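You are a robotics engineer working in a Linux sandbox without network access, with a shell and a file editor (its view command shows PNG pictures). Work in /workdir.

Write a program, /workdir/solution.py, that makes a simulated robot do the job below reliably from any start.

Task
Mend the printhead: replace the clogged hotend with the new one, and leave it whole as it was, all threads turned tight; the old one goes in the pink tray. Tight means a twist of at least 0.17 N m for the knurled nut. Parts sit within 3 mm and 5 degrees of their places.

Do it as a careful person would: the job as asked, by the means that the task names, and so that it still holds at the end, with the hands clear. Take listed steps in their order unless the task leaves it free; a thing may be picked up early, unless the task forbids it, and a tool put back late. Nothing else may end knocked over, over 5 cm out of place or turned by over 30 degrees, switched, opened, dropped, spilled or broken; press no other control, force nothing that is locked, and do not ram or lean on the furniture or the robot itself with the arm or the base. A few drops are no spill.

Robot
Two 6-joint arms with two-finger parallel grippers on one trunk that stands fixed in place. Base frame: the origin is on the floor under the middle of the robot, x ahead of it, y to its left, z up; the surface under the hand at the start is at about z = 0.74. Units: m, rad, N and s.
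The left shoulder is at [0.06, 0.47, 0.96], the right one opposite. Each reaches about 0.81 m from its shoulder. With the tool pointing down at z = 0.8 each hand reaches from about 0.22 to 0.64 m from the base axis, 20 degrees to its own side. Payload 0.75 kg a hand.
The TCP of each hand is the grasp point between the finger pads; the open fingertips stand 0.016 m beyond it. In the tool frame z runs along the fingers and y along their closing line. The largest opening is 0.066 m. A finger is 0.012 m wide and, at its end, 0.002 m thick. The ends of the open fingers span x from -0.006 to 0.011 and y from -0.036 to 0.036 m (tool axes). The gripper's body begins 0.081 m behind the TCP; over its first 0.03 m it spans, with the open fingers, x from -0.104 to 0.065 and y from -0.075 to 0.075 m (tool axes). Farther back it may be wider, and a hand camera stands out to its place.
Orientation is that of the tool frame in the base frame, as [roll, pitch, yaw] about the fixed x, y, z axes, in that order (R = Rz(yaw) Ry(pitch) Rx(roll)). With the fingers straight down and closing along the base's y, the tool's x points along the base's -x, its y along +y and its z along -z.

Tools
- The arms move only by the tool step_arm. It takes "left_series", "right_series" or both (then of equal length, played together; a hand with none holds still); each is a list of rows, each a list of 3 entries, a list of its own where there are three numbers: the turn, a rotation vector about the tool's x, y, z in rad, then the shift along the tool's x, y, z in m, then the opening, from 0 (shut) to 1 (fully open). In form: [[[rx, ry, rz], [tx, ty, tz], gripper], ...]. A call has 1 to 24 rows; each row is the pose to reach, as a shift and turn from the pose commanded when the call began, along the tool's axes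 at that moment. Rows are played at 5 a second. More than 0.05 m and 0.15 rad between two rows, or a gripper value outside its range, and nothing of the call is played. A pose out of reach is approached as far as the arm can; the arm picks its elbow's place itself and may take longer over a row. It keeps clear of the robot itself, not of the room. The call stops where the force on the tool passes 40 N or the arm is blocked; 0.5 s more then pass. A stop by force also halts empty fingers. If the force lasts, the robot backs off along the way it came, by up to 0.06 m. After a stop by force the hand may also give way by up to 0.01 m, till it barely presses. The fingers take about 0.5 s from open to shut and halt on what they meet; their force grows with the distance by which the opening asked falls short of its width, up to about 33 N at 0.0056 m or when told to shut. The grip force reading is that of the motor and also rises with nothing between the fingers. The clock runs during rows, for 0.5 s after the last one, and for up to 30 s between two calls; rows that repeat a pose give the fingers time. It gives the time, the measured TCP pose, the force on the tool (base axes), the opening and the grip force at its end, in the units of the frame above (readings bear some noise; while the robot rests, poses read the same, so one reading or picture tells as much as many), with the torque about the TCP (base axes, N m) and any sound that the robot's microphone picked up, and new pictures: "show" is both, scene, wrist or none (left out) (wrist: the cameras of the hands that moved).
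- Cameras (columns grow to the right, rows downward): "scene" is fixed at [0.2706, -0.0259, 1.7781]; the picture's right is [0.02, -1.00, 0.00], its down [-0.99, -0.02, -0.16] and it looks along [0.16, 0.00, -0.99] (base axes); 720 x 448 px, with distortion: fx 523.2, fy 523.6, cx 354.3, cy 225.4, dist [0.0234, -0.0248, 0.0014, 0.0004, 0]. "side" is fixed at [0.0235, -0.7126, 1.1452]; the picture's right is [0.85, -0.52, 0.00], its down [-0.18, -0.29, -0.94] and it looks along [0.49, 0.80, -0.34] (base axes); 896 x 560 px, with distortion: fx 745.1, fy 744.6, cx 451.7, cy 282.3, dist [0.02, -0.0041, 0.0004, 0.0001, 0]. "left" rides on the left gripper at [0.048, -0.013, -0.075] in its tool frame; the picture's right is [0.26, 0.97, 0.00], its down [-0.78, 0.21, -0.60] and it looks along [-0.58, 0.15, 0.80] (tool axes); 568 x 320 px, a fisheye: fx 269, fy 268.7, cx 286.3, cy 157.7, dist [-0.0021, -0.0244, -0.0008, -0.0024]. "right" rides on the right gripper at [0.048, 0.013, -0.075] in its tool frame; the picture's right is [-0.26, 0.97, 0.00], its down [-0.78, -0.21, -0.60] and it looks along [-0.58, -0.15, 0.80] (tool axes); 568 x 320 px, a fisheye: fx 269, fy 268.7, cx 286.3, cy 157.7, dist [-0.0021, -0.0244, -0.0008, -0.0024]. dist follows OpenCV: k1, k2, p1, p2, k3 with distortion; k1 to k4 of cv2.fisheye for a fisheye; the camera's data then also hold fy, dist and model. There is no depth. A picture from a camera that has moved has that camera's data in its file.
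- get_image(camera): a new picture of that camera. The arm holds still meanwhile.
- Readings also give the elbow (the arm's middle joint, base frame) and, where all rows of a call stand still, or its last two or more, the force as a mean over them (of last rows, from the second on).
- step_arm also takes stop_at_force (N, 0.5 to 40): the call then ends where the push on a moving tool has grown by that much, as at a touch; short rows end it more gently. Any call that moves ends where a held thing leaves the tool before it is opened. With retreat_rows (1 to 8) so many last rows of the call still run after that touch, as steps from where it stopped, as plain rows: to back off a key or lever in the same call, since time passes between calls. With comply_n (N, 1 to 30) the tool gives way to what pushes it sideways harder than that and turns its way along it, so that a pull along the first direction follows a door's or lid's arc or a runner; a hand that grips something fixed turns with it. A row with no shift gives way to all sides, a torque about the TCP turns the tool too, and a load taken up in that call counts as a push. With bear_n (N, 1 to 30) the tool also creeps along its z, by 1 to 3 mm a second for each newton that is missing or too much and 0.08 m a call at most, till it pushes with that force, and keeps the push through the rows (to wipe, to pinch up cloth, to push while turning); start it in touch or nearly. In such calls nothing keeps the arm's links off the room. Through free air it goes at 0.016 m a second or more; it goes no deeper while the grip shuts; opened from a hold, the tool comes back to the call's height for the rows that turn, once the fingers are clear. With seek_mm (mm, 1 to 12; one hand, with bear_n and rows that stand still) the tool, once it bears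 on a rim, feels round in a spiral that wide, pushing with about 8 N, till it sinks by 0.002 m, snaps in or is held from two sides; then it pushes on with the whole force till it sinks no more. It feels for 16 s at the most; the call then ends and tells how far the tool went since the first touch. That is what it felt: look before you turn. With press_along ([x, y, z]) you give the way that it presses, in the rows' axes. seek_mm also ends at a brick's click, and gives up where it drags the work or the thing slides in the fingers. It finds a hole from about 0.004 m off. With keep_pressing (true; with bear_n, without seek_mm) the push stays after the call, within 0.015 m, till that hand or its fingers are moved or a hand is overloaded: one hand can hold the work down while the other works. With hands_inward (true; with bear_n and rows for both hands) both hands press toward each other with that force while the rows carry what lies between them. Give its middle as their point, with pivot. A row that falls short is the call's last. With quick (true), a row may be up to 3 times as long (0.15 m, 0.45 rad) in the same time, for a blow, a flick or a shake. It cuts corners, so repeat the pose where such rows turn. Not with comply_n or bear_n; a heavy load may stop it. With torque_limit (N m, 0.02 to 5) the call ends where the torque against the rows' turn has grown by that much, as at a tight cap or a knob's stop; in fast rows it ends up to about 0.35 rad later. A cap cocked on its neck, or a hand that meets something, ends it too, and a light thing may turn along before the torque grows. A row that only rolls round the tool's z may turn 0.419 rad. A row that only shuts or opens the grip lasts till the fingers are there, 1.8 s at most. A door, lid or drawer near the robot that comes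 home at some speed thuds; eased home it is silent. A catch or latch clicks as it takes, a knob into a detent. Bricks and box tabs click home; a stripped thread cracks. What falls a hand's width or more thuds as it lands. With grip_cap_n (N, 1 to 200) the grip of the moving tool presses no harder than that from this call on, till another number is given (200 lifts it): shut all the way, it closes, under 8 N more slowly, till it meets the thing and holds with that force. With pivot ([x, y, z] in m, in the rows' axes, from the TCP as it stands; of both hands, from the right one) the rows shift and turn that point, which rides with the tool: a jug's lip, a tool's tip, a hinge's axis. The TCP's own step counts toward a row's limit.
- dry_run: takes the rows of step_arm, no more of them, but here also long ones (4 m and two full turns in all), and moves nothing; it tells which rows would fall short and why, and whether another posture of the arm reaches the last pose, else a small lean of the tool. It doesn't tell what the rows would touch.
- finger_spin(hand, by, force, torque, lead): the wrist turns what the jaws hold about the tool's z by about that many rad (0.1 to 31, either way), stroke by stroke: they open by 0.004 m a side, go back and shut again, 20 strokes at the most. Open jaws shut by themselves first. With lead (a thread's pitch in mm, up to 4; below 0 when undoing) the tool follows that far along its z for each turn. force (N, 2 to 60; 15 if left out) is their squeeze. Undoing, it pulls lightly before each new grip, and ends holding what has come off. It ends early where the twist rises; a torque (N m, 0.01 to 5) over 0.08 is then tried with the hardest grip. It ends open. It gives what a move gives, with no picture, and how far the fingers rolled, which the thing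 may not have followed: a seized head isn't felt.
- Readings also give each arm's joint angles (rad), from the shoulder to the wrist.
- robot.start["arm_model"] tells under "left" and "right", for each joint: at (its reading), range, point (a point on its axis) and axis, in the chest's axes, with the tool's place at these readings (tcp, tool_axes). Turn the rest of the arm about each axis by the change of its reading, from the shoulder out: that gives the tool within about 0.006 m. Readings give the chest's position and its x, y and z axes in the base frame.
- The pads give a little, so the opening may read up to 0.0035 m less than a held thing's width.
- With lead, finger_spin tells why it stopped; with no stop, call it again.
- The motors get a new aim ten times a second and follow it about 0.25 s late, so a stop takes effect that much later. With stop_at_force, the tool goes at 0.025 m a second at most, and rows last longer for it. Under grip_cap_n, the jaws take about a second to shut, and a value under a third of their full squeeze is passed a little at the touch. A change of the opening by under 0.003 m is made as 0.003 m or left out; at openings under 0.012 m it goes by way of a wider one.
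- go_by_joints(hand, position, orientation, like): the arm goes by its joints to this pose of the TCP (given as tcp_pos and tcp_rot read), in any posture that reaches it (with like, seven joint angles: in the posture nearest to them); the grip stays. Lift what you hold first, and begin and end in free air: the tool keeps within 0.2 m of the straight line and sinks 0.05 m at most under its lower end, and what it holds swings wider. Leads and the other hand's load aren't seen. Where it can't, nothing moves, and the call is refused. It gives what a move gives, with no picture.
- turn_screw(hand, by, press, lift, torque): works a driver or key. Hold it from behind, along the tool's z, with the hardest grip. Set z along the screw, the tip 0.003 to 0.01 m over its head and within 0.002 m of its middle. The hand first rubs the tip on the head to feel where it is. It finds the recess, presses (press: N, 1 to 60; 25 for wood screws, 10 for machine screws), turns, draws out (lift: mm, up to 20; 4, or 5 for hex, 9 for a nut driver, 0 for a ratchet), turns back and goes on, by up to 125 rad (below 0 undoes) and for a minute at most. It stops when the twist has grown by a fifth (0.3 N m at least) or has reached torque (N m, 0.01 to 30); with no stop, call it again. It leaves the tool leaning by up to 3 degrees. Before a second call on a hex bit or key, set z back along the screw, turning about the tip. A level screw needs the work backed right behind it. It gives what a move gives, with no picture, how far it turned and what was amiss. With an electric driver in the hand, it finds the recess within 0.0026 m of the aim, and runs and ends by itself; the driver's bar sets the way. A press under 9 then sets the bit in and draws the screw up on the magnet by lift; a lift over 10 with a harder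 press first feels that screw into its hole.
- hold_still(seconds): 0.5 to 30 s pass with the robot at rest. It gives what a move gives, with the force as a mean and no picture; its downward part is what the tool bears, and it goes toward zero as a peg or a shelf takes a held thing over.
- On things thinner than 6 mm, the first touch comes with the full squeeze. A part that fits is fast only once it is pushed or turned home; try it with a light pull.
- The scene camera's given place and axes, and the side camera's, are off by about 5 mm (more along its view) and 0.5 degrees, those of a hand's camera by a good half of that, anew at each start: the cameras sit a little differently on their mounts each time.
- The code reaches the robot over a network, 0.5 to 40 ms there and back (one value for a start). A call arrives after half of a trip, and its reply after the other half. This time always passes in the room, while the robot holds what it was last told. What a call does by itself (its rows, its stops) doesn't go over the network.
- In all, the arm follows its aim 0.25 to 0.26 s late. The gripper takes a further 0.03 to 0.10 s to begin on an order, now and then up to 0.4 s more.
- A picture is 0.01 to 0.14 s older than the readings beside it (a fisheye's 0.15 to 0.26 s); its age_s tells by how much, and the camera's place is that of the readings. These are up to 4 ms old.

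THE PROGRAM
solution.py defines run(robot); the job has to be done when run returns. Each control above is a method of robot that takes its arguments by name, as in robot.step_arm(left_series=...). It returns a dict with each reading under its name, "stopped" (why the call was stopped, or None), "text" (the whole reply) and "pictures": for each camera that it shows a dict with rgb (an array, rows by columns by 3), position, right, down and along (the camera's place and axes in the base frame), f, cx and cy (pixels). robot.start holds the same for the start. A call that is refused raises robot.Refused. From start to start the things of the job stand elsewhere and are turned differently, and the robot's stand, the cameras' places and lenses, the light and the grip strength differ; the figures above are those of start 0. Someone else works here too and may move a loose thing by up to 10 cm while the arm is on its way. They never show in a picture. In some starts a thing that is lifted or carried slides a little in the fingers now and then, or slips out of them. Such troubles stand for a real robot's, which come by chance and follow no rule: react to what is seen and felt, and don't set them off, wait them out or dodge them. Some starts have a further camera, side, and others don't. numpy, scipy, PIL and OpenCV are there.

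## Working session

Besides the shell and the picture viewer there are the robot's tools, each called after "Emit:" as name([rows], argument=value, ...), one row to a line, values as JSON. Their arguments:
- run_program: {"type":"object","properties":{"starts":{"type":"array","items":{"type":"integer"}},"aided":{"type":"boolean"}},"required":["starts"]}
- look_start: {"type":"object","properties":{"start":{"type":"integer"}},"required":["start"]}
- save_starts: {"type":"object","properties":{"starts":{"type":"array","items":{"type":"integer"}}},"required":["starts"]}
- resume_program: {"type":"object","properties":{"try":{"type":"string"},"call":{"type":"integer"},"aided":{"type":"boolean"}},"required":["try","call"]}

Start 0 reads:
t: 0.0
left_tcp_pos: [0.3676, 0.1967, 1.0392]
left_tcp_rot: [3.131, -0.012, 3.14]
left_ft_force: [-0.5, 0.2, 0.5]
left_wrist_torque: [-0.02, -0.03, 0.02]
left_opening: 0.066
left_gripper_force: 0.0
left_joint angles: [0.724, 0.188, 0.0, 1.396, 0.002, 1.573, 0.723]
left_elbow: [0.146, 0.3942, 1.2432]
right_tcp_pos: [0.3352, -0.1099, 1.005]
right_tcp_rot: [-3.127, -0.009, -3.137]
right_ft_force: [-0.6, -0.5, -0.2]
right_wrist_torque: [0.03, 0.0, 0.01]
right_opening: 0.066
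right_gripper_force: 0.1
right_joint angles: [0.918, 0.344, 0.0, 1.288, 0.0, 1.527, 0.913]
right_elbow: [0.1549, -0.3452, 1.2221]
chest position: [-0.0001, 0.0, 0.9598]
chest axes: [[1.0, 0.0, 0.0], [0.0, 1.0, 0.0], [0.0, 0.0, 1.0]]
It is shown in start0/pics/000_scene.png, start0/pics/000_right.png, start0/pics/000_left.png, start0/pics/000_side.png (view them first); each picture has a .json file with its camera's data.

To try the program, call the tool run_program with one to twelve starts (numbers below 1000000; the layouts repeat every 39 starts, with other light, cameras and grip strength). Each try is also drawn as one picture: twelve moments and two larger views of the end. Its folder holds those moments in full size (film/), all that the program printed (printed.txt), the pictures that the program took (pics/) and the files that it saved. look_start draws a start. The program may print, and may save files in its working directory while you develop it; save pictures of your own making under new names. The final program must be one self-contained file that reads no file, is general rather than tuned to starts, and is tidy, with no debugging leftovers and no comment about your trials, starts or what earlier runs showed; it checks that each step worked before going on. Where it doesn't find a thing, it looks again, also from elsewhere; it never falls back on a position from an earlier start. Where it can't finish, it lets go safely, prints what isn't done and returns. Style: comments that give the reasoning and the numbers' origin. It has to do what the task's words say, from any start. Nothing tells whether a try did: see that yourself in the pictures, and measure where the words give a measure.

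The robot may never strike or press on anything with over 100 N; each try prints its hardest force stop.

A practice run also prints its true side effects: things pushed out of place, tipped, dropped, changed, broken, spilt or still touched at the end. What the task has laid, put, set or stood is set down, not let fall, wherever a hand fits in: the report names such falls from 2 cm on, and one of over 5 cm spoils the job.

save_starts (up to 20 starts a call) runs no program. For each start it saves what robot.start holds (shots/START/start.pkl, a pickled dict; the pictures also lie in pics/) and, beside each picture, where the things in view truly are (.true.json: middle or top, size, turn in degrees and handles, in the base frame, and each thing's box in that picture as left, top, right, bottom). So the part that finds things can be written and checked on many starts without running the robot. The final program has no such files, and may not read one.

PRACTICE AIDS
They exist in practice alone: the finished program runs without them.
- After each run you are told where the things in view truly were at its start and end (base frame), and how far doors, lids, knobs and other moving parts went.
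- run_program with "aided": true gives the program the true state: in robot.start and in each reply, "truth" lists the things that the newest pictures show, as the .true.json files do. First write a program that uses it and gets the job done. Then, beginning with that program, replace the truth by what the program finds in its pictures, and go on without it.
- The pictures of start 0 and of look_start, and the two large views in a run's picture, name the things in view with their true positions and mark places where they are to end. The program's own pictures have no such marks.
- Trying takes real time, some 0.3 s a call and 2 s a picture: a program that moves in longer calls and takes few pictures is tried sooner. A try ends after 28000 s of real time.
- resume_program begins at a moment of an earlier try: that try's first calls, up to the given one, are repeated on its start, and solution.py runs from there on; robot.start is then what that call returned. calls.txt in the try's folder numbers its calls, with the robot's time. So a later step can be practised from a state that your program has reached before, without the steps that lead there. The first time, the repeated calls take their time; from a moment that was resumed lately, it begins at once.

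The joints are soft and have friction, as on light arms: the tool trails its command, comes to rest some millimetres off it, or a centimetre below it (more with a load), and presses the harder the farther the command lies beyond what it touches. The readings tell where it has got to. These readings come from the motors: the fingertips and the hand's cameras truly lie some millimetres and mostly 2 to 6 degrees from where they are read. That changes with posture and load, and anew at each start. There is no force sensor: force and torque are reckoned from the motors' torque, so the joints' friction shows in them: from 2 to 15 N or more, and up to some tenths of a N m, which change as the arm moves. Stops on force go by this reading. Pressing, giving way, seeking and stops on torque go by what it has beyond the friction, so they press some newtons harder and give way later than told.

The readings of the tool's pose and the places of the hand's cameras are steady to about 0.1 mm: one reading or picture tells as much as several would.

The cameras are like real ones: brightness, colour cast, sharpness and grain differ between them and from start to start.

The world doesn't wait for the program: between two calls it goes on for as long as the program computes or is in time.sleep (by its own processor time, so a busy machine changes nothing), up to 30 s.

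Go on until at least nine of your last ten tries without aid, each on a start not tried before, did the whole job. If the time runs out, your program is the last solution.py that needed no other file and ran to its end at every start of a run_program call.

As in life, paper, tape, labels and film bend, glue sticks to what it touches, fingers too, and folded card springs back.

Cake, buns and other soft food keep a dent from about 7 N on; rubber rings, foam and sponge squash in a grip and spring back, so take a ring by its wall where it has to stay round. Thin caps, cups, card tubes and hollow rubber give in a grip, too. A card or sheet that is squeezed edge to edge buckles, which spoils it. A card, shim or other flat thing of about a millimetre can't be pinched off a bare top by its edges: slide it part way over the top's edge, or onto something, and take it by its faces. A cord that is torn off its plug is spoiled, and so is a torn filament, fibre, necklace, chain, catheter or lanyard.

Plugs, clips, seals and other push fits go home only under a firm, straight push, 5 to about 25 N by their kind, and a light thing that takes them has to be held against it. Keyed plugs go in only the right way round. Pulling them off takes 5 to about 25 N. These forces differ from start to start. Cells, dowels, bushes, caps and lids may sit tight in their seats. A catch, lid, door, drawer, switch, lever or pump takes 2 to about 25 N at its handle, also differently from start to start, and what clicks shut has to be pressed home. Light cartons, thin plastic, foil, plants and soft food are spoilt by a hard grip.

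```bash
cd /workdir; ls -laR . | head -50; nproc; free -g; python3 -c "import cv2, numpy, scipy; print(cv2.__version__, numpy.__version__, scipy.__version__)"; cat start0/pics/*.json
```

```text
.:
total 16
drwxr-xr-x  4 agent agent 4096 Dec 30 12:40 .
drwxr-xr-x 22 root  root  4096 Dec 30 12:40 ..
drwxr-xr-x  2 agent agent 4096 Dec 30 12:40 pics
drwxr-xr-x  3 agent agent 4096 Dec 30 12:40 start0

./pics:
total 8
drwxr-xr-x 2 agent agent 4096 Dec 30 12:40 .
drwxr-xr-x 4 agent agent 4096 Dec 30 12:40 ..

./start0:
total 12
drwxr-xr-x 3 agent agent 4096 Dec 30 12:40 .
drwxr-xr-x 4 agent agent 4096 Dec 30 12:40 ..
drwxr-xr-x 2 agent agent 4096 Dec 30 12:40 pics

./start0/pics:
total 1796
drwxr-xr-x 2 agent agent   4096 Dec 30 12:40 .
drwxr-xr-x 3 agent agent   4096 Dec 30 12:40 ..
-rw-r--r-- 1 agent agent    276 Jan  1  1970 000_left.json
-rw-r--r-- 1 agent agent 287431 Jan  1  1970 000_left.png
-rw-r--r-- 1 agent agent    279 Jan  1  1970 000_right.json
-rw-r--r-- 1 agent agent 259698 Jan  1  1970 000_right.png
-rw-r--r-- 1 agent agent    277 Jan  1  1970 000_scene.json
-rw-r--r-- 1 agent agent 510654 Jan  1  1970 000_scene.png
-rw-r--r-- 1 agent agent    272 Jan  1  1970 000_side.json
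-rw-r--r-- 1 agent agent 747413 Jan  1  1970 000_side.png
2
               total        used        free      shared  buff/cache   available
Mem:               3           0           3           0           0           3
Swap:              0           0           0
4.12.0 2.3.5 1.16.1
{"position": [0.3205, 0.1831, 1.1141], "right": [-0.2538, 0.9671, 0.0126], "down": [0.7844, 0.1982, 0.5877], "along": [0.5659, 0.1591, -0.809], "f": 269.0, "cx": 286.3, "cy": 157.7, "fy": 268.7, "dist": [-0.0021, -0.0244, -0.0008, -0.0024], "model": "fisheye", "age_s": 0.188}{"position": [0.288, -0.0965, 1.0797], "right": [0.2512, 0.9678, -0.0161], "down": [0.7827, -0.1933, 0.5916], "along": [0.5694, -0.1612, -0.8061], "f": 269.0, "cx": 286.3, "cy": 157.7, "fy": 268.7, "dist": [-0.0021, -0.0244, -0.0008, -0.0024], "model": "fisheye", "age_s": 0.195}{"position": [0.2706, -0.0259, 1.7781], "right": [0.0231, -0.9997, 0.0], "down": [-0.9874, -0.0228, -0.1568], "along": [0.1568, 0.0036, -0.9876], "f": 523.2, "cx": 354.3, "cy": 225.4, "fy": 523.6, "dist": [0.0234, -0.0248, 0.0014, 0.0004, 0], "model": "radial", "age_s": 0.094}{"position": [0.0235, -0.7126, 1.1452], "right": [0.8524, -0.523, 0.0], "down": [-0.1798, -0.293, -0.939], "along": [0.4911, 0.8004, -0.3438], "f": 745.1, "cx": 451.7, "cy": 282.3, "fy": 744.6, "dist": [0.02, -0.0041, 0.0004, 0.0001, 0], "model": "radial", "age_s": 0.044}
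```

View /workdir/start0/pics/000_scene.png

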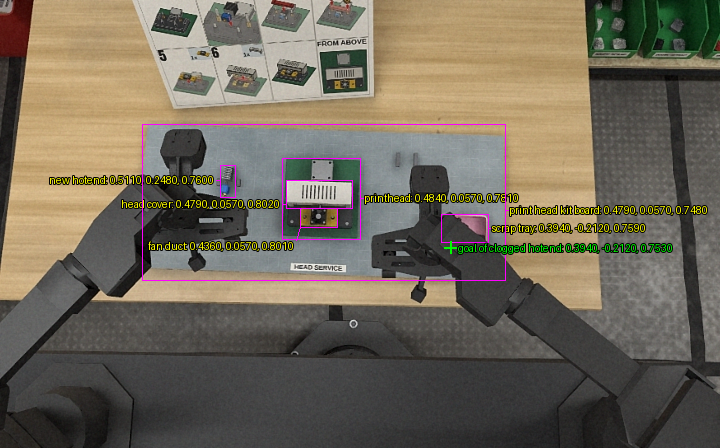

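View /workdir/start0/pics/000_right.png

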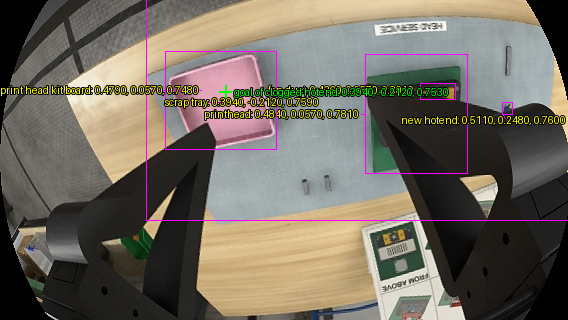

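View /workdir/start0/pics/000_left.png

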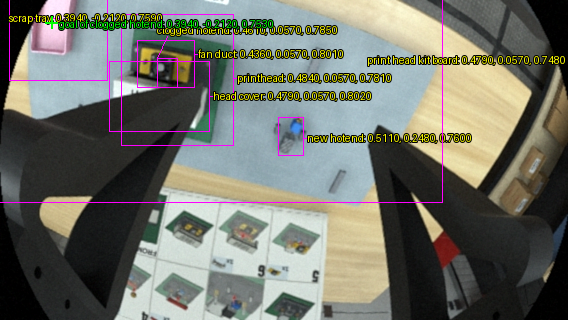

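View /workdir/start0/pics/000_side.png

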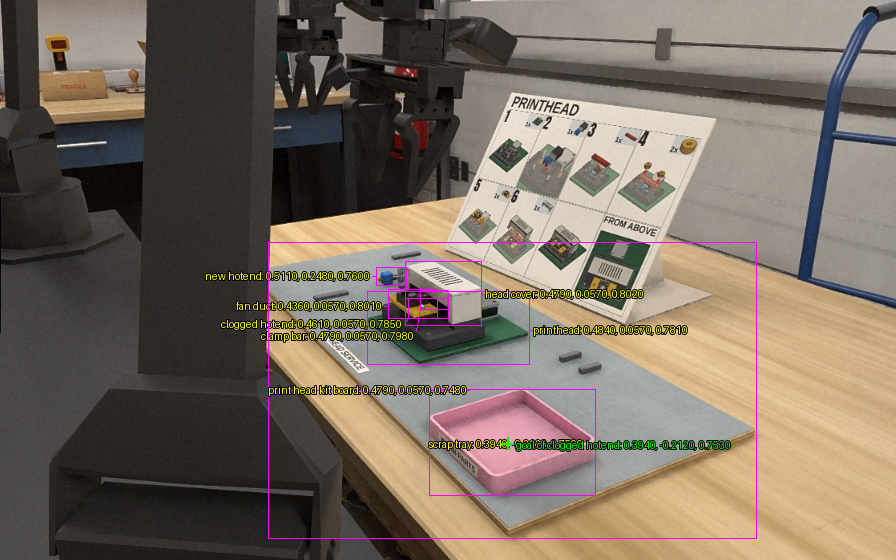

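Emit:
save_starts(starts=[0,1,2,3,4,5,6,7,8,9,10,11,12,13,14,15,16,17,18,19])

```text
shots/0: start.pkl, pics/000_scene.true.json, pics/000_right.true.json, pics/000_left.true.json, pics/000_side.true.json
shots/1: start.pkl, pics/000_scene.true.json, pics/000_right.true.json, pics/000_left.true.json, pics/000_side.true.json
shots/2: start.pkl, pics/000_scene.true.json, pics/000_right.true.json, pics/000_left.true.json, pics/000_side.true.json
shots/3: start.pkl, pics/000_scene.true.json, pics/000_right.true.json, pics/000_left.true.json, pics/000_side.true.json
shots/4: start.pkl, pics/000_scene.true.json, pics/000_right.true.json, pics/000_left.true.json, pics/000_side.true.json
shots/5: start.pkl, pics/000_scene.true.json, pics/000_right.true.json, pics/000_left.true.json, pics/000_side.true.json
shots/6: start.pkl, pics/000_scene.true.json, pics/000_right.true.json, pics/000_left.true.json, pics/000_side.true.json
shots/7: start.pkl, pics/000_scene.true.json, pics/000_right.true.json, pics/000_left.true.json, pics/000_side.true.json
shots/8: start.pkl, pics/000_scene.true.json, pics/000_right.true.json, pics/000_left.true.json, pics/000_side.true.json
shots/9: start.pkl, pics/000_scene.true.json, pics/000_right.true.json, pics/000_left.true.json, pics/000_side.true.json
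shots/10: start.pkl, pics/000_scene.true.json, pics/000_right.true.json, pics/000_left.true.json, pics/000_side.true.json
shots/11: start.pkl, pics/000_scene.true.json, pics/000_right.true.json, pics/000_left.true.json, pics/000_side.true.json
shots/12: start.pkl, pics/000_scene.true.json, pics/000_right.true.json, pics/000_left.true.json, pics/000_side.true.json
shots/13: start.pkl, pics/000_scene.true.json, pics/000_right.true.json, pics/000_left.true.json, pics/000_side.true.json
shots/14: start.pkl, pics/000_scene.true.json, pics/000_right.true.json, pics/000_left.true.json, pics/000_side.true.json
shots/15: start.pkl, pics/000_scene.true.json, pics/000_right.true.json, pics/000_left.true.json, pics/000_side.true.json
shots/16: start.pkl, pics/000_scene.true.json, pics/000_right.true.json, pics/000_left.true.json, pics/000_side.true.json
shots/17: start.pkl, pics/000_scene.true.json, pics/000_right.true.json, pics/000_left.true.json, pics/000_side.true.json
shots/18: start.pkl, pics/000_scene.true.json, pics/000_right.true.json, pics/000_left.true.json, pics/000_side.true.json
shots/19: start.pkl, pics/000_scene.true.json, pics/000_right.true.json, pics/000_left.true.json, pics/000_side.true.json
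```

```bash
cd /workdir; ls shots/0 shots/0/pics; cat shots/0/pics/*.true.json; python3 -c "
import pickle
d=pickle.load(open('shots/0/start.pkl','rb'))
for k,v in d.items():
    if k=='pictures':
        for kk,vv in v.items(): print(kk,{a:(b.shape if hasattr(b,'shape') else b) for a,b in vv.items()})
    else: print(k,repr(v))
"
```

```text
shots/0:
pics
start.pkl

shots/0/pics:
000_left.json
000_left.png
000_left.true.json
000_right.json
000_right.png
000_right.true.json
000_scene.json
000_scene.png
000_scene.true.json
000_side.json
000_side.png
000_side.true.json
{"time_s": 0.0, "things": [{"name": "printhead", "centre": [0.484, 0.057, 0.781], "size": [0.15, 0.16, 0.064], "yaw": -91.0, "tilt": 0, "foot_top_z": [0.749, 0.813], "box": [121, 14, 233, 145]}, {"name": "new hotend", "centre": [0.511, 0.248, 0.76], "size": [0.022, 0.062, 0.016], "yaw": 171.0, "tilt": 90, "foot_top_z": [0.749, 0.771], "box": [278, 117, 303, 155]}, {"name": "clamp bar", "centre": [0.479, 0.057, 0.798], "size": [0.088, 0.018, 0.009], "yaw": -91.0, "tilt": 0, "foot_top_z": [0.793, 0.802]}, {"name": "fan duct", "centre": [0.436, 0.057, 0.801], "size": [0.07, 0.034, 0.016], "yaw": -91.0, "tilt": 0, "foot_top_z": [0.793, 0.809], "box": [137, 40, 194, 87]}, {"name": "head cover", "centre": [0.479, 0.057, 0.802], "size": [0.122, 0.042, 0.047], "yaw": -91.0, "tilt": 0, "foot_top_z": [0.778, 0.825], "box": [109, 61, 209, 131]}, {"name": "clogged hotend", "centre": [0.461, 0.057, 0.785], "size": [0.022, 0.062, 0.016], "yaw": -91.0, "tilt": 0, "foot_top_z": [0.777, 0.793], "box": [157, 58, 177, 87]}, {"name": "pink tray", "top": [0.394, -0.212, 0.753], "size": [0.112, 0.108], "yaw": -91.0}, {"name": "scrap tray", "centre": [0.394, -0.212, 0.759], "size": [0.12, 0.116, 0.02], "yaw": -91.0, "tilt": 0, "foot_top_z":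 [0.749, 0.769], "box": [9, -47, 107, 80]}, {"name": "print head kit board", "centre": [0.479, 0.057, 0.748], "size": [0.74, 0.3, 0.017], "yaw": -91.0, "tilt": 0, "foot_top_z": [0.74, 0.757], "box": [-2, -81, 442, 202]}]}{"time_s": 0.0, "things": [{"name": "printhead", "centre": [0.484, 0.057, 0.781], "size": [0.15, 0.16, 0.064], "yaw": -91.0, "tilt": 0, "foot_top_z": [0.749, 0.813], "box": [365, 54, 467, 173]}, {"name": "new hotend", "centre": [0.511, 0.248, 0.76], "size": [0.022, 0.062, 0.016], "yaw": 171.0, "tilt": 90, "foot_top_z": [0.749, 0.771], "box": [502, 102, 512, 114]}, {"name": "clamp bar", "centre": [0.479, 0.057, 0.798], "size": [0.088, 0.018, 0.009], "yaw": -91.0, "tilt": 0, "foot_top_z": [0.793, 0.802]}, {"name": "fan duct", "centre": [0.436, 0.057, 0.801], "size": [0.07, 0.034, 0.016], "yaw": -91.0, "tilt": 0, "foot_top_z": [0.793, 0.809], "box": [420, 83, 455, 99]}, {"name": "head cover", "centre": [0.479, 0.057, 0.802], "size": [0.122, 0.042, 0.047], "yaw": -91.0, "tilt": 0, "foot_top_z": [0.778, 0.825]}, {"name": "clogged hotend", "centre": [0.461, 0.057, 0.785], "size": [0.022, 0.062, 0.016], "yaw": -91.0, "tilt": 0, "foot_top_z": [0.777, 0.793]}, {"name": "pink tray", "top": [0.394, -0.212, 0.753], "size": [0.112, 0.108], "yaw": -91.0}, {"name": "scrap tray", "centre": [0.394, -0.212, 0.759], "size": [0.12, 0.116, 0.02], "yaw": -91.0, "tilt": 0, "foot_top_z": [0.749, 0.769], "box": [165, 51, 276, 149]}, {"name": "print head kit board", "centre": [0.479, 0.057, 0.748], "size": [0.74, 0.3, 0.017], "yaw": -91.0, "tilt": 0, "foot_top_z": [0.74, 0.757], "box": [146, -40, 573, 220]}]}{"time_s": 0.0, "things": [{"name": "printhead", "centre": [0.484, 0.057, 0.781], "size": [0.15, 0.16, 0.064], "yaw": -91.0, "tilt": 0, "foot_top_z": [0.749, 0.813], "box": [282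, 158, 360, 239]}, {"name": "new hotend", "centre": [0.511, 0.248, 0.76], "size": [0.022, 0.062, 0.016], "yaw": 171.0, "tilt": 90, "foot_top_z": [0.749, 0.771], "box": [220, 165, 235, 197]}, {"name": "clamp bar", "centre": [0.479, 0.057, 0.798], "size": [0.088, 0.018, 0.009], "yaw": -91.0, "tilt": 0, "foot_top_z": [0.793, 0.802]}, {"name": "fan duct", "centre": [0.436, 0.057, 0.801], "size": [0.07, 0.034, 0.016], "yaw": -91.0, "tilt": 0, "foot_top_z": [0.793, 0.809], "box": [300, 208, 337, 227]}, {"name": "head cover", "centre": [0.479, 0.057, 0.802], "size": [0.122, 0.042, 0.047], "yaw": -91.0, "tilt": 0, "foot_top_z": [0.778, 0.825], "box": [286, 180, 352, 208]}, {"name": "clogged hotend", "centre": [0.461, 0.057, 0.785], "size": [0.022, 0.062, 0.016], "yaw": -91.0, "tilt": 0, "foot_top_z": [0.777, 0.793]}, {"name": "pink tray", "top": [0.394, -0.212, 0.753], "size": [0.112, 0.108], "yaw": -91.0}, {"name": "scrap tray", "centre": [0.394, -0.212, 0.759], "size": [0.12, 0.116, 0.02], "yaw": -91.0, "tilt": 0, "foot_top_z": [0.749, 0.769], "box": [441, 214, 488, 242]}, {"name": "print head kit board", "centre": [0.479, 0.057, 0.748], "size": [0.74, 0.3, 0.017], "yaw": -91.0, "tilt": 0, "foot_top_z": [0.74, 0.757], "box": [142, 124, 505, 280]}]}{"time_s": 0.0, "things": [{"name": "printhead", "centre": [0.484, 0.057, 0.781], "size": [0.15, 0.16, 0.064], "yaw": -91.0, "tilt": 0, "foot_top_z": [0.749, 0.813], "box": [367, 291, 529, 364]}, {"name": "new hotend", "centre": [0.511, 0.248, 0.76], "size": [0.022, 0.062, 0.016], "yaw": 171.0, "tilt": 90, "foot_top_z": [0.749, 0.771], "box": [376, 267, 406, 285]}, {"name": "clamp bar", "centre": [0.479, 0.057, 0.798], "size": [0.088, 0.018, 0.009], "yaw": -91.0, "tilt": 0, "foot_top_z": [0.793, 0.802], "box": [420, 290, 448, 309]},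 {"name": "fan duct", "centre": [0.436, 0.057, 0.801], "size": [0.07, 0.034, 0.016], "yaw": -91.0, "tilt": 0, "foot_top_z": [0.793, 0.809], "box": [388, 289, 437, 318]}, {"name": "head cover", "centre": [0.479, 0.057, 0.802], "size": [0.122, 0.042, 0.047], "yaw": -91.0, "tilt": 0, "foot_top_z": [0.778, 0.825], "box": [405, 261, 481, 325]}, {"name": "clogged hotend", "centre": [0.461, 0.057, 0.785], "size": [0.022, 0.062, 0.016], "yaw": -91.0, "tilt": 0, "foot_top_z": [0.777, 0.793], "box": [408, 298, 448, 318]}, {"name": "pink tray", "top": [0.394, -0.212, 0.753], "size": [0.112, 0.108], "yaw": -91.0}, {"name": "scrap tray", "centre": [0.394, -0.212, 0.759], "size": [0.12, 0.116, 0.02], "yaw": -91.0, "tilt": 0, "foot_top_z": [0.749, 0.769], "box": [429, 389, 595, 495]}, {"name": "print head kit board", "centre": [0.479, 0.057, 0.748], "size": [0.74, 0.3, 0.017], "yaw": -91.0, "tilt": 0, "foot_top_z": [0.74, 0.757], "box": [268, 242, 756, 538]}]}stopped None
text 't: 0.0\nleft_tcp_pos: [0.3676, 0.1967, 1.0392]\nleft_tcp_rot: [3.131, -0.012, 3.14]\nleft_ft_force: [-0.5, 0.2, 0.5]\nleft_wrist_torque: [-0.02, -0.03, 0.02]\nleft_opening: 0.066\nleft_gripper_force: 0.0\nleft_joint angles: [0.724, 0.188, 0.0, 1.396, 0.002, 1.573, 0.723]\nleft_elbow: [0.146, 0.3942, 1.2432]\nright_tcp_pos: [0.3352, -0.1099, 1.005]\nright_tcp_rot: [-3.127, -0.009, -3.137]\nright_ft_force: [-0.6, -0.5, -0.2]\nright_wrist_torque: [0.03, 0.0, 0.01]\nright_opening: 0.066\nright_gripper_force: 0.1\nright_joint angles: [0.918, 0.344, 0.0, 1.288, 0.0, 1.527, 0.913]\nright_elbow: [0.1549, -0.3452, 1.2221]\nchest position: [-0.0001, 0.0, 0.9598]\nchest axes: [[1.0, 0.0, 0.0], [0.0, 1.0, 0.0], [0.0, 0.0, 1.0]]'
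t 0.0
left_tcp_pos [0.3676, 0.1967, 1.0392]
left_tcp_rot [3.131, -0.012, 3.14]
left_ft_force [-0.5, 0.2, 0.5]
left_wrist_torque [-0.02, -0.03, 0.02]
left_opening 0.066
left_gripper_force 0.0
left_joint angles [0.724, 0.188, 0.0, 1.396, 0.002, 1.573, 0.723]
left_elbow [0.146, 0.3942, 1.2432]
right_tcp_pos [0.3352, -0.1099, 1.005]
right_tcp_rot [-3.127, -0.009, -3.137]
right_ft_force [-0.6, -0.5, -0.2]
right_wrist_torque [0.03, 0.0, 0.01]
right_opening 0.066
right_gripper_force 0.1
right_joint angles [0.918, 0.344, 0.0, 1.288, 0.0, 1.527, 0.913]
right_elbow [0.1549, -0.3452, 1.2221]
chest position [-0.0001, 0.0, 0.9598]
chest axes [[1.0, 0.0, 0.0], [0.0, 1.0, 0.0], [0.0, 0.0, 1.0]]
scene {'position': (3,), 'right': (3,), 'down': (3,), 'along': (3,), 'f': 523.2, 'cx': 354.3, 'cy': 225.4, 'fy': 523.6, 'dist': (5,), 'model': 'radial', 'age_s': 0.094, 'rgb': (448, 720, 3)}
right {'position': (3,), 'right': (3,), 'down': (3,), 'along': (3,), 'f': 269.0, 'cx': 286.3, 'cy': 157.7, 'fy': 268.7, 'dist': (4,), 'model': 'fisheye', 'age_s': 0.195, 'rgb': (320, 568, 3)}
left {'position': (3,), 'right': (3,), 'down': (3,), 'along': (3,), 'f': 269.0, 'cx': 286.3, 'cy': 157.7, 'fy': 268.7, 'dist': (4,), 'model': 'fisheye', 'age_s': 0.188, 'rgb': (320, 568, 3)}
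side {'position': (3,), 'right': (3,), 'down': (3,), 'along': (3,), 'f': 745.1, 'cx': 451.7, 'cy': 282.3, 'fy': 744.6, 'dist': (5,), 'model': 'radial', 'age_s': 0.044, 'rgb': (560, 896, 3)}
arm_model {'left': {'at': [0.72501, 0.18919, 0.00017, 1.39696, 0.00175, 1.57237, 0.72187], 'range': [[-3.05433, 3.05433], [-1.81514, 1.22173], [0.0, 0.0], [0.03491, 3.10669], [-3.05433, 3.05433], [-1.8326, 2.19911], [-3.05433, 3.05433]], 'point': [[0.06, 0.47, -0.048], [0.06, 0.47, 0.0], [0.06, 0.47, 0.0], [0.146, 0.3938, 0.2834], [0.2957, 0.2612, 0.2804], [0.3705, 0.1948, 0.2788], [0.3691, 0.1959, 0.1741]], 'axis': [[0.0, 0.0, -1.0], [0.6632, 0.7484, 0.0], [0.0, 0.0, 0.0], [0.6632, 0.7484, 0.0], [-0.7484, 0.6631, 0.0154], [0.6632, 0.7485, -0.0018], [0.0139, -0.0099, 0.9999]], 'slides': [False, False, False, False, False, False, False], 'tcp': [0.3678, 0.1968, 0.0791], 'tool_axes': [[-0.9999, 0.0023, 0.0131], [0.0024, 0.9999, 0.0099], [-0.0131, 0.0099, -0.9999]]}, 'right': {'at': [0.91857, 0.34313, 0.0, 1.28753, -0.00035, 1.52786, 0.91316], 'range': [[-3.05433, 3.05433], [-1.81514, 1.22173], [0.0, 0.0], [0.03491, 3.10669], [-3.05433, 3.05433], [-1.8326, 2.19911], [-3.05433, 3.05433]], 'point': [[0.06, -0.47, -0.0481], [0.06, -0.47, 0.0], [0.06, -0.47, 0.0], [0.1553, -0.3452, 0.2625], [0.2765, -0.1866, 0.2505], [0.3371, -0.1072, 0.2446], [0.336, -0.1087, 0.1398]], 'axis': [[0.0, 0.0, 1.0], [-0.7947, 0.607, 0.0], [0.0, 0.0, 0.0], [-0.7947, 0.607, 0.0], [0.6059, 0.7933, -0.0597], [-0.7947, 0.607, -0.0004], [-0.0098, -0.0135, -0.9999]], 'slides': [False, False, False, False, False, False, False], 'tcp': [0.3352, -0.11, 0.0448], 'tool_axes': [[-0.9999, -0.0045, 0.0091], [-0.0046, 0.9999, -0.0135], [-0.0091, -0.0135, -0.9999]]}}
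```

```bash
cd /workdir; mkdir -p v; cat > crop.py <<'E'
import sys,cv2
def crop(src,x0,y0,x1,y1,s,out):
    im=cv2.imread(src); c=im[y0:y1,x0:x1]
    cv2.imwrite(out,cv2.resize(c,None,fx=s,fy=s,interpolation=cv2.INTER_CUBIC))
if __name__=='__main__':
    a=sys.argv; crop(a[1],*map(int,a[2:6]),float(a[6]),a[7])
E
python3 crop.py shots/0/pics/000_side.png 440 80 730 330 4 v/a.png; python3 crop.py shots/0/pics/000_side.png 340 240 560 380 5 v/b.png;  python3 crop.py shots/0/pics/000_scene.png 130 0 520 290 3.5 v/c.png
python3 - <<'E'
import json,glob
for s in range(20):
    d={}
    for f in glob.glob(f'/workdir/shots/{s}/pics/*.true.json'):
        for t in json.load(open(f))['things']: d[t['name']]=t
    print(s,len(glob.glob(f'/workdir/shots/{s}/pics/*.true.json')))
    for k,t in d.items(): print('   ',k,t.get('centre',t.get('top')),t['size'],t['yaw'],t.get('tilt'),t.get('foot_top_z'))
E
```

```text
0 4
    printhead [0.484, 0.057, 0.781] [0.15, 0.16, 0.064] -91.0 0 [0.749, 0.813]
    new hotend [0.511, 0.248, 0.76] [0.022, 0.062, 0.016] 171.0 90 [0.749, 0.771]
    clamp bar [0.479, 0.057, 0.798] [0.088, 0.018, 0.009] -91.0 0 [0.793, 0.802]
    fan duct [0.436, 0.057, 0.801] [0.07, 0.034, 0.016] -91.0 0 [0.793, 0.809]
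    head cover [0.479, 0.057, 0.802] [0.122, 0.042, 0.047] -91.0 0 [0.778, 0.825]
    clogged hotend [0.461, 0.057, 0.785] [0.022, 0.062, 0.016] -91.0 0 [0.777, 0.793]
    pink tray [0.394, -0.212, 0.753] [0.112, 0.108] -91.0 None None
    scrap tray [0.394, -0.212, 0.759] [0.12, 0.116, 0.02] -91.0 0 [0.749, 0.769]
    print head kit board [0.479, 0.057, 0.748] [0.74, 0.3, 0.017] -91.0 0 [0.74, 0.757]
1 4
    printhead [0.495, 0.135, 0.781] [0.15, 0.16, 0.064] -46.0 0 [0.749, 0.813]
    new hotend [0.335, 0.289, 0.757] [0.022, 0.062, 0.016] -126.0 0 [0.749, 0.765]
    clamp bar [0.491, 0.131, 0.798] [0.088, 0.018, 0.009] -46.0 0 [0.793, 0.802]
    fan duct [0.461, 0.101, 0.801] [0.07, 0.034, 0.016] -46.0 0 [0.793, 0.809]
    head cover [0.491, 0.131, 0.802] [0.122, 0.042, 0.047] -46.0 0 [0.778, 0.825]
    clogged hotend [0.478, 0.119, 0.785] [0.022, 0.062, 0.016] -46.0 0 [0.777, 0.793]
    pink tray [0.623, -0.118, 0.753] [0.112, 0.108] -46.0 None None
    print head kit board [0.491, 0.131, 0.748] [0.74, 0.3, 0.017] -46.0 0 [0.74, 0.757]
    scrap tray [0.623, -0.118, 0.759] [0.12, 0.116, 0.02] -46.0 0 [0.749, 0.769]
2 4
    printhead [0.429, 0.059, 0.781] [0.15, 0.16, 0.064] -91.0 0 [0.749, 0.813]
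    new hotend [0.441, 0.267, 0.762] [0.022, 0.062, 0.016] 35.0 12 [0.749, 0.775]
    fan duct [0.381, 0.06, 0.801] [0.07, 0.034, 0.016] -91.0 0 [0.793, 0.809]
    head cover [0.424, 0.059, 0.802] [0.122, 0.042, 0.047] -91.0 0 [0.778, 0.825]
    clogged hotend [0.406, 0.059, 0.785] [0.022, 0.062, 0.016] -91.0 0 [0.777, 0.793]
    pink tray [0.339, -0.21, 0.753] [0.112, 0.108] -91.0 None None
    print head kit board [0.424, 0.059, 0.748] [0.74, 0.3, 0.017] -91.0 0 [0.74, 0.757]
    scrap tray [0.339, -0.21, 0.759] [0.12, 0.116, 0.02] -91.0 0 [0.749, 0.769]
    print head leaflet [0.721, 0.162, 0.873] [0.42, 0.193, 0.265] -98.0 0 [0.74, 1.005]
3 4
    printhead [0.404, 0.118, 0.781] [0.15, 0.16, 0.064] -90.0 0 [0.749, 0.813]
    new hotend [0.403, 0.312, 0.761] [0.022, 0.062, 0.016] 145.0 8 [0.749, 0.774]
    fan duct [0.356, 0.118, 0.801] [0.07, 0.034, 0.016] -90.0 0 [0.793, 0.809]
    head cover [0.399, 0.118, 0.802] [0.122, 0.042, 0.047] -90.0 0 [0.778, 0.825]
    clogged hotend [0.381, 0.118, 0.785] [0.022, 0.062, 0.016] -90.0 0 [0.777, 0.793]
    pink tray [0.319, -0.152, 0.753] [0.112, 0.108] -90.0 None None
    scrap tray [0.319, -0.152, 0.759] [0.12, 0.116, 0.02] -90.0 0 [0.749, 0.769]
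    print head kit board [0.399, 0.118, 0.748] [0.74, 0.3, 0.017] -90.0 0 [0.74, 0.757]
    print head leaflet [0.743, 0.164, 0.873] [0.42, 0.193, 0.265] -74.0 0 [0.74, 1.005]
4 4
    printhead [0.452, 0.132, 0.781] [0.15, 0.16, 0.064] -91.0 0 [0.749, 0.813]
    new hotend [0.458, 0.348, 0.762] [0.022, 0.062, 0.016] 101.0 9 [0.749, 0.775]
    clamp bar [0.447, 0.133, 0.798] [0.088, 0.018, 0.009] -91.0 0 [0.793, 0.802]
    fan duct [0.404, 0.133, 0.801] [0.07, 0.034, 0.016] -91.0 0 [0.793, 0.809]
    head cover [0.447, 0.133, 0.802] [0.122, 0.042, 0.047] -91.0 0 [0.778, 0.825]
    clogged hotend [0.429, 0.133, 0.785] [0.022, 0.062, 0.016] -91.0 0 [0.777, 0.793]
    pink tray [0.361, -0.136, 0.753] [0.112, 0.108] -91.0 None None
    scrap tray [0.361, -0.136, 0.759] [0.12, 0.116, 0.02] -91.0 0 [0.749, 0.769]
    print head kit board [0.447, 0.133, 0.748] [0.74, 0.3, 0.017] -91.0 0 [0.74, 0.757]
    print head leaflet [0.763, 0.246, 0.873] [0.42, 0.193, 0.265] -87.0 0 [0.74, 1.005]
5 4
    printhead [0.461, 0.077, 0.781] [0.15, 0.16, 0.064] -93.0 0 [0.749, 0.813]
    new hotend [0.376, 0.309, 0.757] [0.022, 0.062, 0.016] 122.0 0 [0.749, 0.765]
    clamp bar [0.456, 0.078, 0.798] [0.088, 0.018, 0.009] -93.0 0 [0.793, 0.802]
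    fan duct [0.413, 0.08, 0.801] [0.07, 0.034, 0.016] -93.0 0 [0.793, 0.809]
    head cover [0.456, 0.078, 0.802] [0.122, 0.042, 0.047] -93.0 0 [0.778, 0.825]
    clogged hotend [0.438, 0.079, 0.785] [0.022, 0.062, 0.016] -93.0 0 [0.777, 0.793]
    pink tray [0.361, -0.188, 0.753] [0.112, 0.108] -93.0 None None
    scrap tray [0.361, -0.188, 0.759] [0.12, 0.116, 0.02] -93.0 0 [0.749, 0.769]
    print head kit board [0.456, 0.078, 0.748] [0.74, 0.3, 0.017] -93.0 0 [0.74, 0.757]
    print head leaflet [0.753, 0.106, 0.873] [0.42, 0.193, 0.265] -93.0 0 [0.74, 1.005]
6 4
    printhead [0.452, 0.083, 0.781] [0.15, 0.16, 0.064] -89.0 0 [0.749, 0.813]
    new hotend [0.414, 0.3, 0.757] [0.022, 0.062, 0.016] 162.0 0 [0.749, 0.765]
    fan duct [0.404, 0.082, 0.801] [0.07, 0.034, 0.016] -89.0 0 [0.793, 0.809]
    head cover [0.447, 0.083, 0.802] [0.122, 0.042, 0.047] -89.0 0 [0.778, 0.825]
    clogged hotend [0.429, 0.083, 0.785] [0.022, 0.062, 0.016] -89.0 0 [0.777, 0.793]
    pink tray [0.37, -0.188, 0.753] [0.112, 0.108] -89.0 None None
    scrap tray [0.37, -0.188, 0.759] [0.12, 0.116, 0.02] -89.0 0 [0.749, 0.769]
    print head kit board [0.447, 0.083, 0.748] [0.74, 0.3, 0.017] -89.0 0 [0.74, 0.757]
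7 4
    printhead [0.422, 0.084, 0.781] [0.15, 0.16, 0.064] -92.0 0 [0.749, 0.813]
    new hotend [0.319, 0.247, 0.758] [0.022, 0.062, 0.016] 178.0 1 [0.749, 0.766]
    fan duct [0.374, 0.086, 0.801] [0.07, 0.034, 0.016] -92.0 0 [0.793, 0.809]
    head cover [0.417, 0.085, 0.802] [0.122, 0.042, 0.047] -92.0 0 [0.778, 0.825]
    clogged hotend [0.399, 0.085, 0.785] [0.022, 0.062, 0.016] -92.0 0 [0.777, 0.793]
    pink tray [0.327, -0.183, 0.753] [0.112, 0.108] -92.0 None None
    scrap tray [0.327, -0.183, 0.759] [0.12, 0.116, 0.02] -92.0 0 [0.749, 0.769]
    print head kit board [0.417, 0.085, 0.748] [0.74, 0.3, 0.017] -92.0 0 [0.74, 0.757]
8 4
    printhead [0.423, 0.156, 0.781] [0.15, 0.16, 0.064] -89.0 0 [0.749, 0.813]
    new hotend [0.329, 0.262, 0.757] [0.022, 0.062, 0.016] -101.0 0 [0.749, 0.765]
    fan duct [0.375, 0.155, 0.801] [0.07, 0.034, 0.016] -89.0 0 [0.793, 0.809]
    head cover [0.418, 0.156, 0.802] [0.122, 0.042, 0.047] -89.0 0 [0.778, 0.825]
    clogged hotend [0.4, 0.156, 0.785] [0.022, 0.062, 0.016] -89.0 0 [0.777, 0.793]
    pink tray [0.343, -0.116, 0.753] [0.112, 0.108] -89.0 None None
    scrap tray [0.343, -0.116, 0.759] [0.12, 0.116, 0.02] -89.0 0 [0.749, 0.769]
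    print head kit board [0.418, 0.156, 0.748] [0.74, 0.3, 0.017] -89.0 0 [0.74, 0.757]
    print head leaflet [0.731, 0.223, 0.873] [0.42, 0.193, 0.265] -86.0 0 [0.74, 1.005]
9 4
    printhead [0.476, 0.111, 0.781] [0.15, 0.16, 0.064] -88.0 0 [0.749, 0.813]
    new hotend [0.366, 0.315, 0.76] [0.022, 0.062, 0.016] -45.0 7 [0.749, 0.772]
    fan duct [0.428, 0.109, 0.801] [0.07, 0.034, 0.016] -88.0 0 [0.793, 0.809]
    head cover [0.471, 0.111, 0.802] [0.122, 0.042, 0.047] -88.0 0 [0.778, 0.825]
    clogged hotend [0.453, 0.11, 0.785] [0.022, 0.062, 0.016] -88.0 0 [0.777, 0.793]
    pink tray [0.403, -0.163, 0.753] [0.112, 0.108] -88.0 None None
    scrap tray [0.403, -0.163, 0.759] [0.12, 0.116, 0.02] -88.0 0 [0.749, 0.769]
    print head kit board [0.471, 0.111, 0.748] [0.74, 0.3, 0.017] -88.0 0 [0.74, 0.757]
10 4
    printhead [0.456, 0.102, 0.781] [0.15, 0.16, 0.064] -91.0 0 [0.749, 0.813]
    new hotend [0.46, 0.281, 0.761] [0.022, 0.062, 0.016] -127.0 14 [0.746, 0.777]
    fan duct [0.408, 0.103, 0.801] [0.07, 0.034, 0.016] -91.0 0 [0.793, 0.809]
    head cover [0.451, 0.102, 0.802] [0.122, 0.042, 0.047] -91.0 0 [0.778, 0.825]
    clogged hotend [0.433, 0.103, 0.785] [0.022, 0.062, 0.016] -91.0 0 [0.777, 0.793]
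    pink tray [0.367, -0.166, 0.753] [0.112, 0.108] -91.0 None None
    scrap tray [0.367, -0.166, 0.759] [0.12, 0.116, 0.02] -91.0 0 [0.749, 0.769]
    print head kit board [0.451, 0.102, 0.748] [0.74, 0.3, 0.017] -91.0 0 [0.74, 0.757]
11 4
    printhead [0.411, 0.082, 0.781] [0.15, 0.16, 0.064] -90.0 0 [0.749, 0.813]
    new hotend [0.448, 0.24, 0.763] [0.022, 0.062, 0.016] -127.0 11 [0.749, 0.776]
    clamp bar [0.406, 0.082, 0.798] [0.088, 0.018, 0.009] -90.0 0 [0.793, 0.802]
    fan duct [0.363, 0.082, 0.801] [0.07, 0.034, 0.016] -90.0 0 [0.793, 0.809]
    head cover [0.406, 0.082, 0.802] [0.122, 0.042, 0.047] -90.0 0 [0.778, 0.825]
    clogged hotend [0.388, 0.082, 0.785] [0.022, 0.062, 0.016] -90.0 0 [0.777, 0.793]
    pink tray [0.325, -0.188, 0.753] [0.112, 0.108] -90.0 None None
    print head kit board [0.406, 0.082, 0.748] [0.74, 0.3, 0.017] -90.0 0 [0.74, 0.757]
    scrap tray [0.325, -0.188, 0.759] [0.12, 0.116, 0.02] -90.0 0 [0.749, 0.769]
    print head leaflet [0.714, 0.075, 0.873] [0.42, 0.193, 0.265] -101.0 0 [0.74, 1.005]
12 4
    printhead [0.418, 0.08, 0.781] [0.15, 0.16, 0.064] -89.0 0 [0.749, 0.813]
    new hotend [0.295, 0.283, 0.76] [0.022, 0.062, 0.016] -69.0 17 [0.749, 0.771]
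    clamp bar [0.413, 0.08, 0.798] [0.088, 0.018, 0.009] -89.0 0 [0.793, 0.802]
    fan duct [0.37, 0.079, 0.801] [0.07, 0.034, 0.016] -89.0 0 [0.793, 0.809]
    head cover [0.413, 0.08, 0.802] [0.122, 0.042, 0.047] -89.0 0 [0.778, 0.825]
    clogged hotend [0.395, 0.08, 0.785] [0.022, 0.062, 0.016] -89.0 0 [0.777, 0.793]
    pink tray [0.34, -0.192, 0.753] [0.112, 0.108] -89.0 None None
    scrap tray [0.34, -0.192, 0.759] [0.12, 0.116, 0.02] -89.0 0 [0.749, 0.769]
    print head kit board [0.413, 0.08, 0.748] [0.74, 0.3, 0.017] -89.0 0 [0.74, 0.757]
    print head leaflet [0.744, 0.061, 0.873] [0.42, 0.193, 0.265] -75.0 0 [0.74, 1.005]
13 4
    printhead [0.48, 0.121, 0.781] [0.15, 0.16, 0.064] -91.0 0 [0.749, 0.813]
    new hotend [0.358, 0.352, 0.757] [0.022, 0.062, 0.016] -91.0 0 [0.749, 0.765]
    clamp bar [0.475, 0.121, 0.798] [0.088, 0.018, 0.009] -91.0 0 [0.793, 0.802]
    fan duct [0.432, 0.122, 0.801] [0.07, 0.034, 0.016] -91.0 0 [0.793, 0.809]
    head cover [0.475, 0.121, 0.802] [0.122, 0.042, 0.047] -91.0 0 [0.778, 0.825]
    clogged hotend [0.457, 0.121, 0.785] [0.022, 0.062, 0.016] -91.0 0 [0.777, 0.793]
    pink tray [0.391, -0.148, 0.753] [0.112, 0.108] -91.0 None None
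    scrap tray [0.391, -0.148, 0.759] [0.12, 0.116, 0.02] -91.0 0 [0.749, 0.769]
    print head kit board [0.475, 0.121, 0.748] [0.74, 0.3, 0.017] -91.0 0 [0.74, 0.757]
    print head leaflet [0.765, 0.068, 0.873] [0.42, 0.193, 0.265] -95.0 0 [0.74, 1.005]
14 4
    printhead [0.462, 0.194, 0.781] [0.15, 0.16, 0.064] -93.0 0 [0.749, 0.813]
    new hotend [0.35, 0.397, 0.761] [0.022, 0.062, 0.016] -116.0 11 [0.746, 0.775]
    clamp bar [0.457, 0.194, 0.798] [0.088, 0.018, 0.009] -93.0 0 [0.793, 0.802]
    fan duct [0.414, 0.197, 0.801] [0.07, 0.034, 0.016] -93.0 0 [0.793, 0.809]
    head cover [0.457, 0.194, 0.802] [0.122, 0.042, 0.047] -93.0 0 [0.778, 0.825]
    clogged hotend [0.439, 0.195, 0.785] [0.022, 0.062, 0.016] -93.0 0 [0.777, 0.793]
    pink tray [0.363, -0.071, 0.753] [0.112, 0.108] -93.0 None None
    scrap tray [0.363, -0.071, 0.759] [0.12, 0.116, 0.02] -93.0 0 [0.749, 0.769]
    print head kit board [0.457, 0.194, 0.748] [0.74, 0.3, 0.017] -93.0 0 [0.74, 0.757]
    print head leaflet [0.768, 0.232, 0.873] [0.42, 0.193, 0.265] -94.0 0 [0.74, 1.005]
15 4
    printhead [0.469, 0.102, 0.781] [0.15, 0.16, 0.064] -89.0 0 [0.749, 0.813]
    new hotend [0.364, 0.299, 0.761] [0.022, 0.062, 0.016] -25.0 8 [0.749, 0.773]
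    clamp bar [0.464, 0.102, 0.798] [0.088, 0.018, 0.009] -89.0 0 [0.793, 0.802]
    fan duct [0.421, 0.101, 0.801] [0.07, 0.034, 0.016] -89.0 0 [0.793, 0.809]
    head cover [0.464, 0.102, 0.802] [0.122, 0.042, 0.047] -89.0 0 [0.778, 0.825]
    clogged hotend [0.446, 0.102, 0.785] [0.022, 0.062, 0.016] -89.0 0 [0.777, 0.793]
    pink tray [0.388, -0.169, 0.753] [0.112, 0.108] -89.0 None None
    scrap tray [0.388, -0.169, 0.759] [0.12, 0.116, 0.02] -89.0 0 [0.749, 0.769]
    print head kit board [0.464, 0.102, 0.748] [0.74, 0.3, 0.017] -89.0 0 [0.74, 0.757]
    print head leaflet [0.782, 0.094, 0.873] [0.42, 0.193, 0.265] -101.0 0 [0.74, 1.005]
16 4
    printhead [0.464, 0.219, 0.781] [0.15, 0.16, 0.064] -87.0 0 [0.749, 0.813]
    new hotend [0.454, 0.386, 0.757] [0.022, 0.062, 0.016] 22.0 0 [0.749, 0.765]
    clamp bar [0.459, 0.218, 0.798] [0.088, 0.018, 0.009] -87.0 0 [0.793, 0.802]
    fan duct [0.416, 0.216, 0.801] [0.07, 0.034, 0.016] -87.0 0 [0.793, 0.809]
    head cover [0.459, 0.218, 0.802] [0.122, 0.042, 0.047] -87.0 0 [0.778, 0.825]
    clogged hotend [0.441, 0.217, 0.785] [0.022, 0.062, 0.016] -87.0 0 [0.777, 0.793]
    pink tray [0.394, -0.056, 0.753] [0.112, 0.108] -87.0 None None
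    scrap tray [0.394, -0.056, 0.759] [0.12, 0.116, 0.02] -87.0 0 [0.749, 0.769]
    print head kit board [0.459, 0.218, 0.748] [0.74, 0.3, 0.017] -87.0 0 [0.74, 0.757]
17 4
    printhead [0.422, 0.194, 0.781] [0.15, 0.16, 0.064] -89.0 0 [0.749, 0.813]
    new hotend [0.432, 0.413, 0.757] [0.022, 0.062, 0.016] 125.0 0 [0.749, 0.765]
    fan duct [0.374, 0.194, 0.801] [0.07, 0.034, 0.016] -89.0 0 [0.793, 0.809]
    head cover [0.417, 0.194, 0.802] [0.122, 0.042, 0.047] -89.0 0 [0.778, 0.825]
    clogged hotend [0.399, 0.194, 0.785] [0.022, 0.062, 0.016] -89.0 0 [0.777, 0.793]
    pink tray [0.339, -0.076, 0.753] [0.112, 0.108] -89.0 None None
    scrap tray [0.339, -0.076, 0.759] [0.12, 0.116, 0.02] -89.0 0 [0.749, 0.769]
    print head kit board [0.417, 0.194, 0.748] [0.74, 0.3, 0.017] -89.0 0 [0.74, 0.757]
18 4
    printhead [0.412, 0.105, 0.781] [0.15, 0.16, 0.064] -88.0 0 [0.749, 0.813]
    new hotend [0.316, 0.218, 0.757] [0.022, 0.062, 0.016] 116.0 0 [0.749, 0.765]
    fan duct [0.364, 0.104, 0.801] [0.07, 0.034, 0.016] -88.0 0 [0.793, 0.809]
    head cover [0.407, 0.105, 0.802] [0.122, 0.042, 0.047] -88.0 0 [0.778, 0.825]
    clogged hotend [0.389, 0.105, 0.785] [0.022, 0.062, 0.016] -88.0 0 [0.777, 0.793]
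    pink tray [0.336, -0.167, 0.753] [0.112, 0.108] -88.0 None None
    scrap tray [0.336, -0.167, 0.759] [0.12, 0.116, 0.02] -88.0 0 [0.749, 0.769]
    print head kit board [0.407, 0.105, 0.748] [0.74, 0.3, 0.017] -88.0 0 [0.74, 0.757]
    print head leaflet [0.706, 0.134, 0.873] [0.42, 0.193, 0.265] -86.0 0 [0.74, 1.005]
19 4
    printhead [0.466, 0.053, 0.781] [0.15, 0.16, 0.064] -87.0 0 [0.749, 0.813]
    new hotend [0.372, 0.256, 0.761] [0.022, 0.062, 0.016] 16.0 7 [0.749, 0.772]
    clamp bar [0.461, 0.053, 0.798] [0.088, 0.018, 0.009] -87.0 0 [0.793, 0.802]
    fan duct [0.418, 0.051, 0.801] [0.07, 0.034, 0.016] -87.0 0 [0.793, 0.809]
    head cover [0.461, 0.053, 0.802] [0.122, 0.042, 0.047] -87.0 0 [0.778, 0.825]
    clogged hotend [0.443, 0.052, 0.785] [0.022, 0.062, 0.016] -87.0 0 [0.777, 0.793]
    pink tray [0.394, -0.22, 0.753] [0.112, 0.108] -87.0 None None
    scrap tray [0.394, -0.22, 0.759] [0.12, 0.116, 0.02] -87.0 0 [0.749, 0.769]
    print head kit board [0.461, 0.053, 0.748] [0.74, 0.3, 0.017] -87.0 0 [0.74, 0.757]
```

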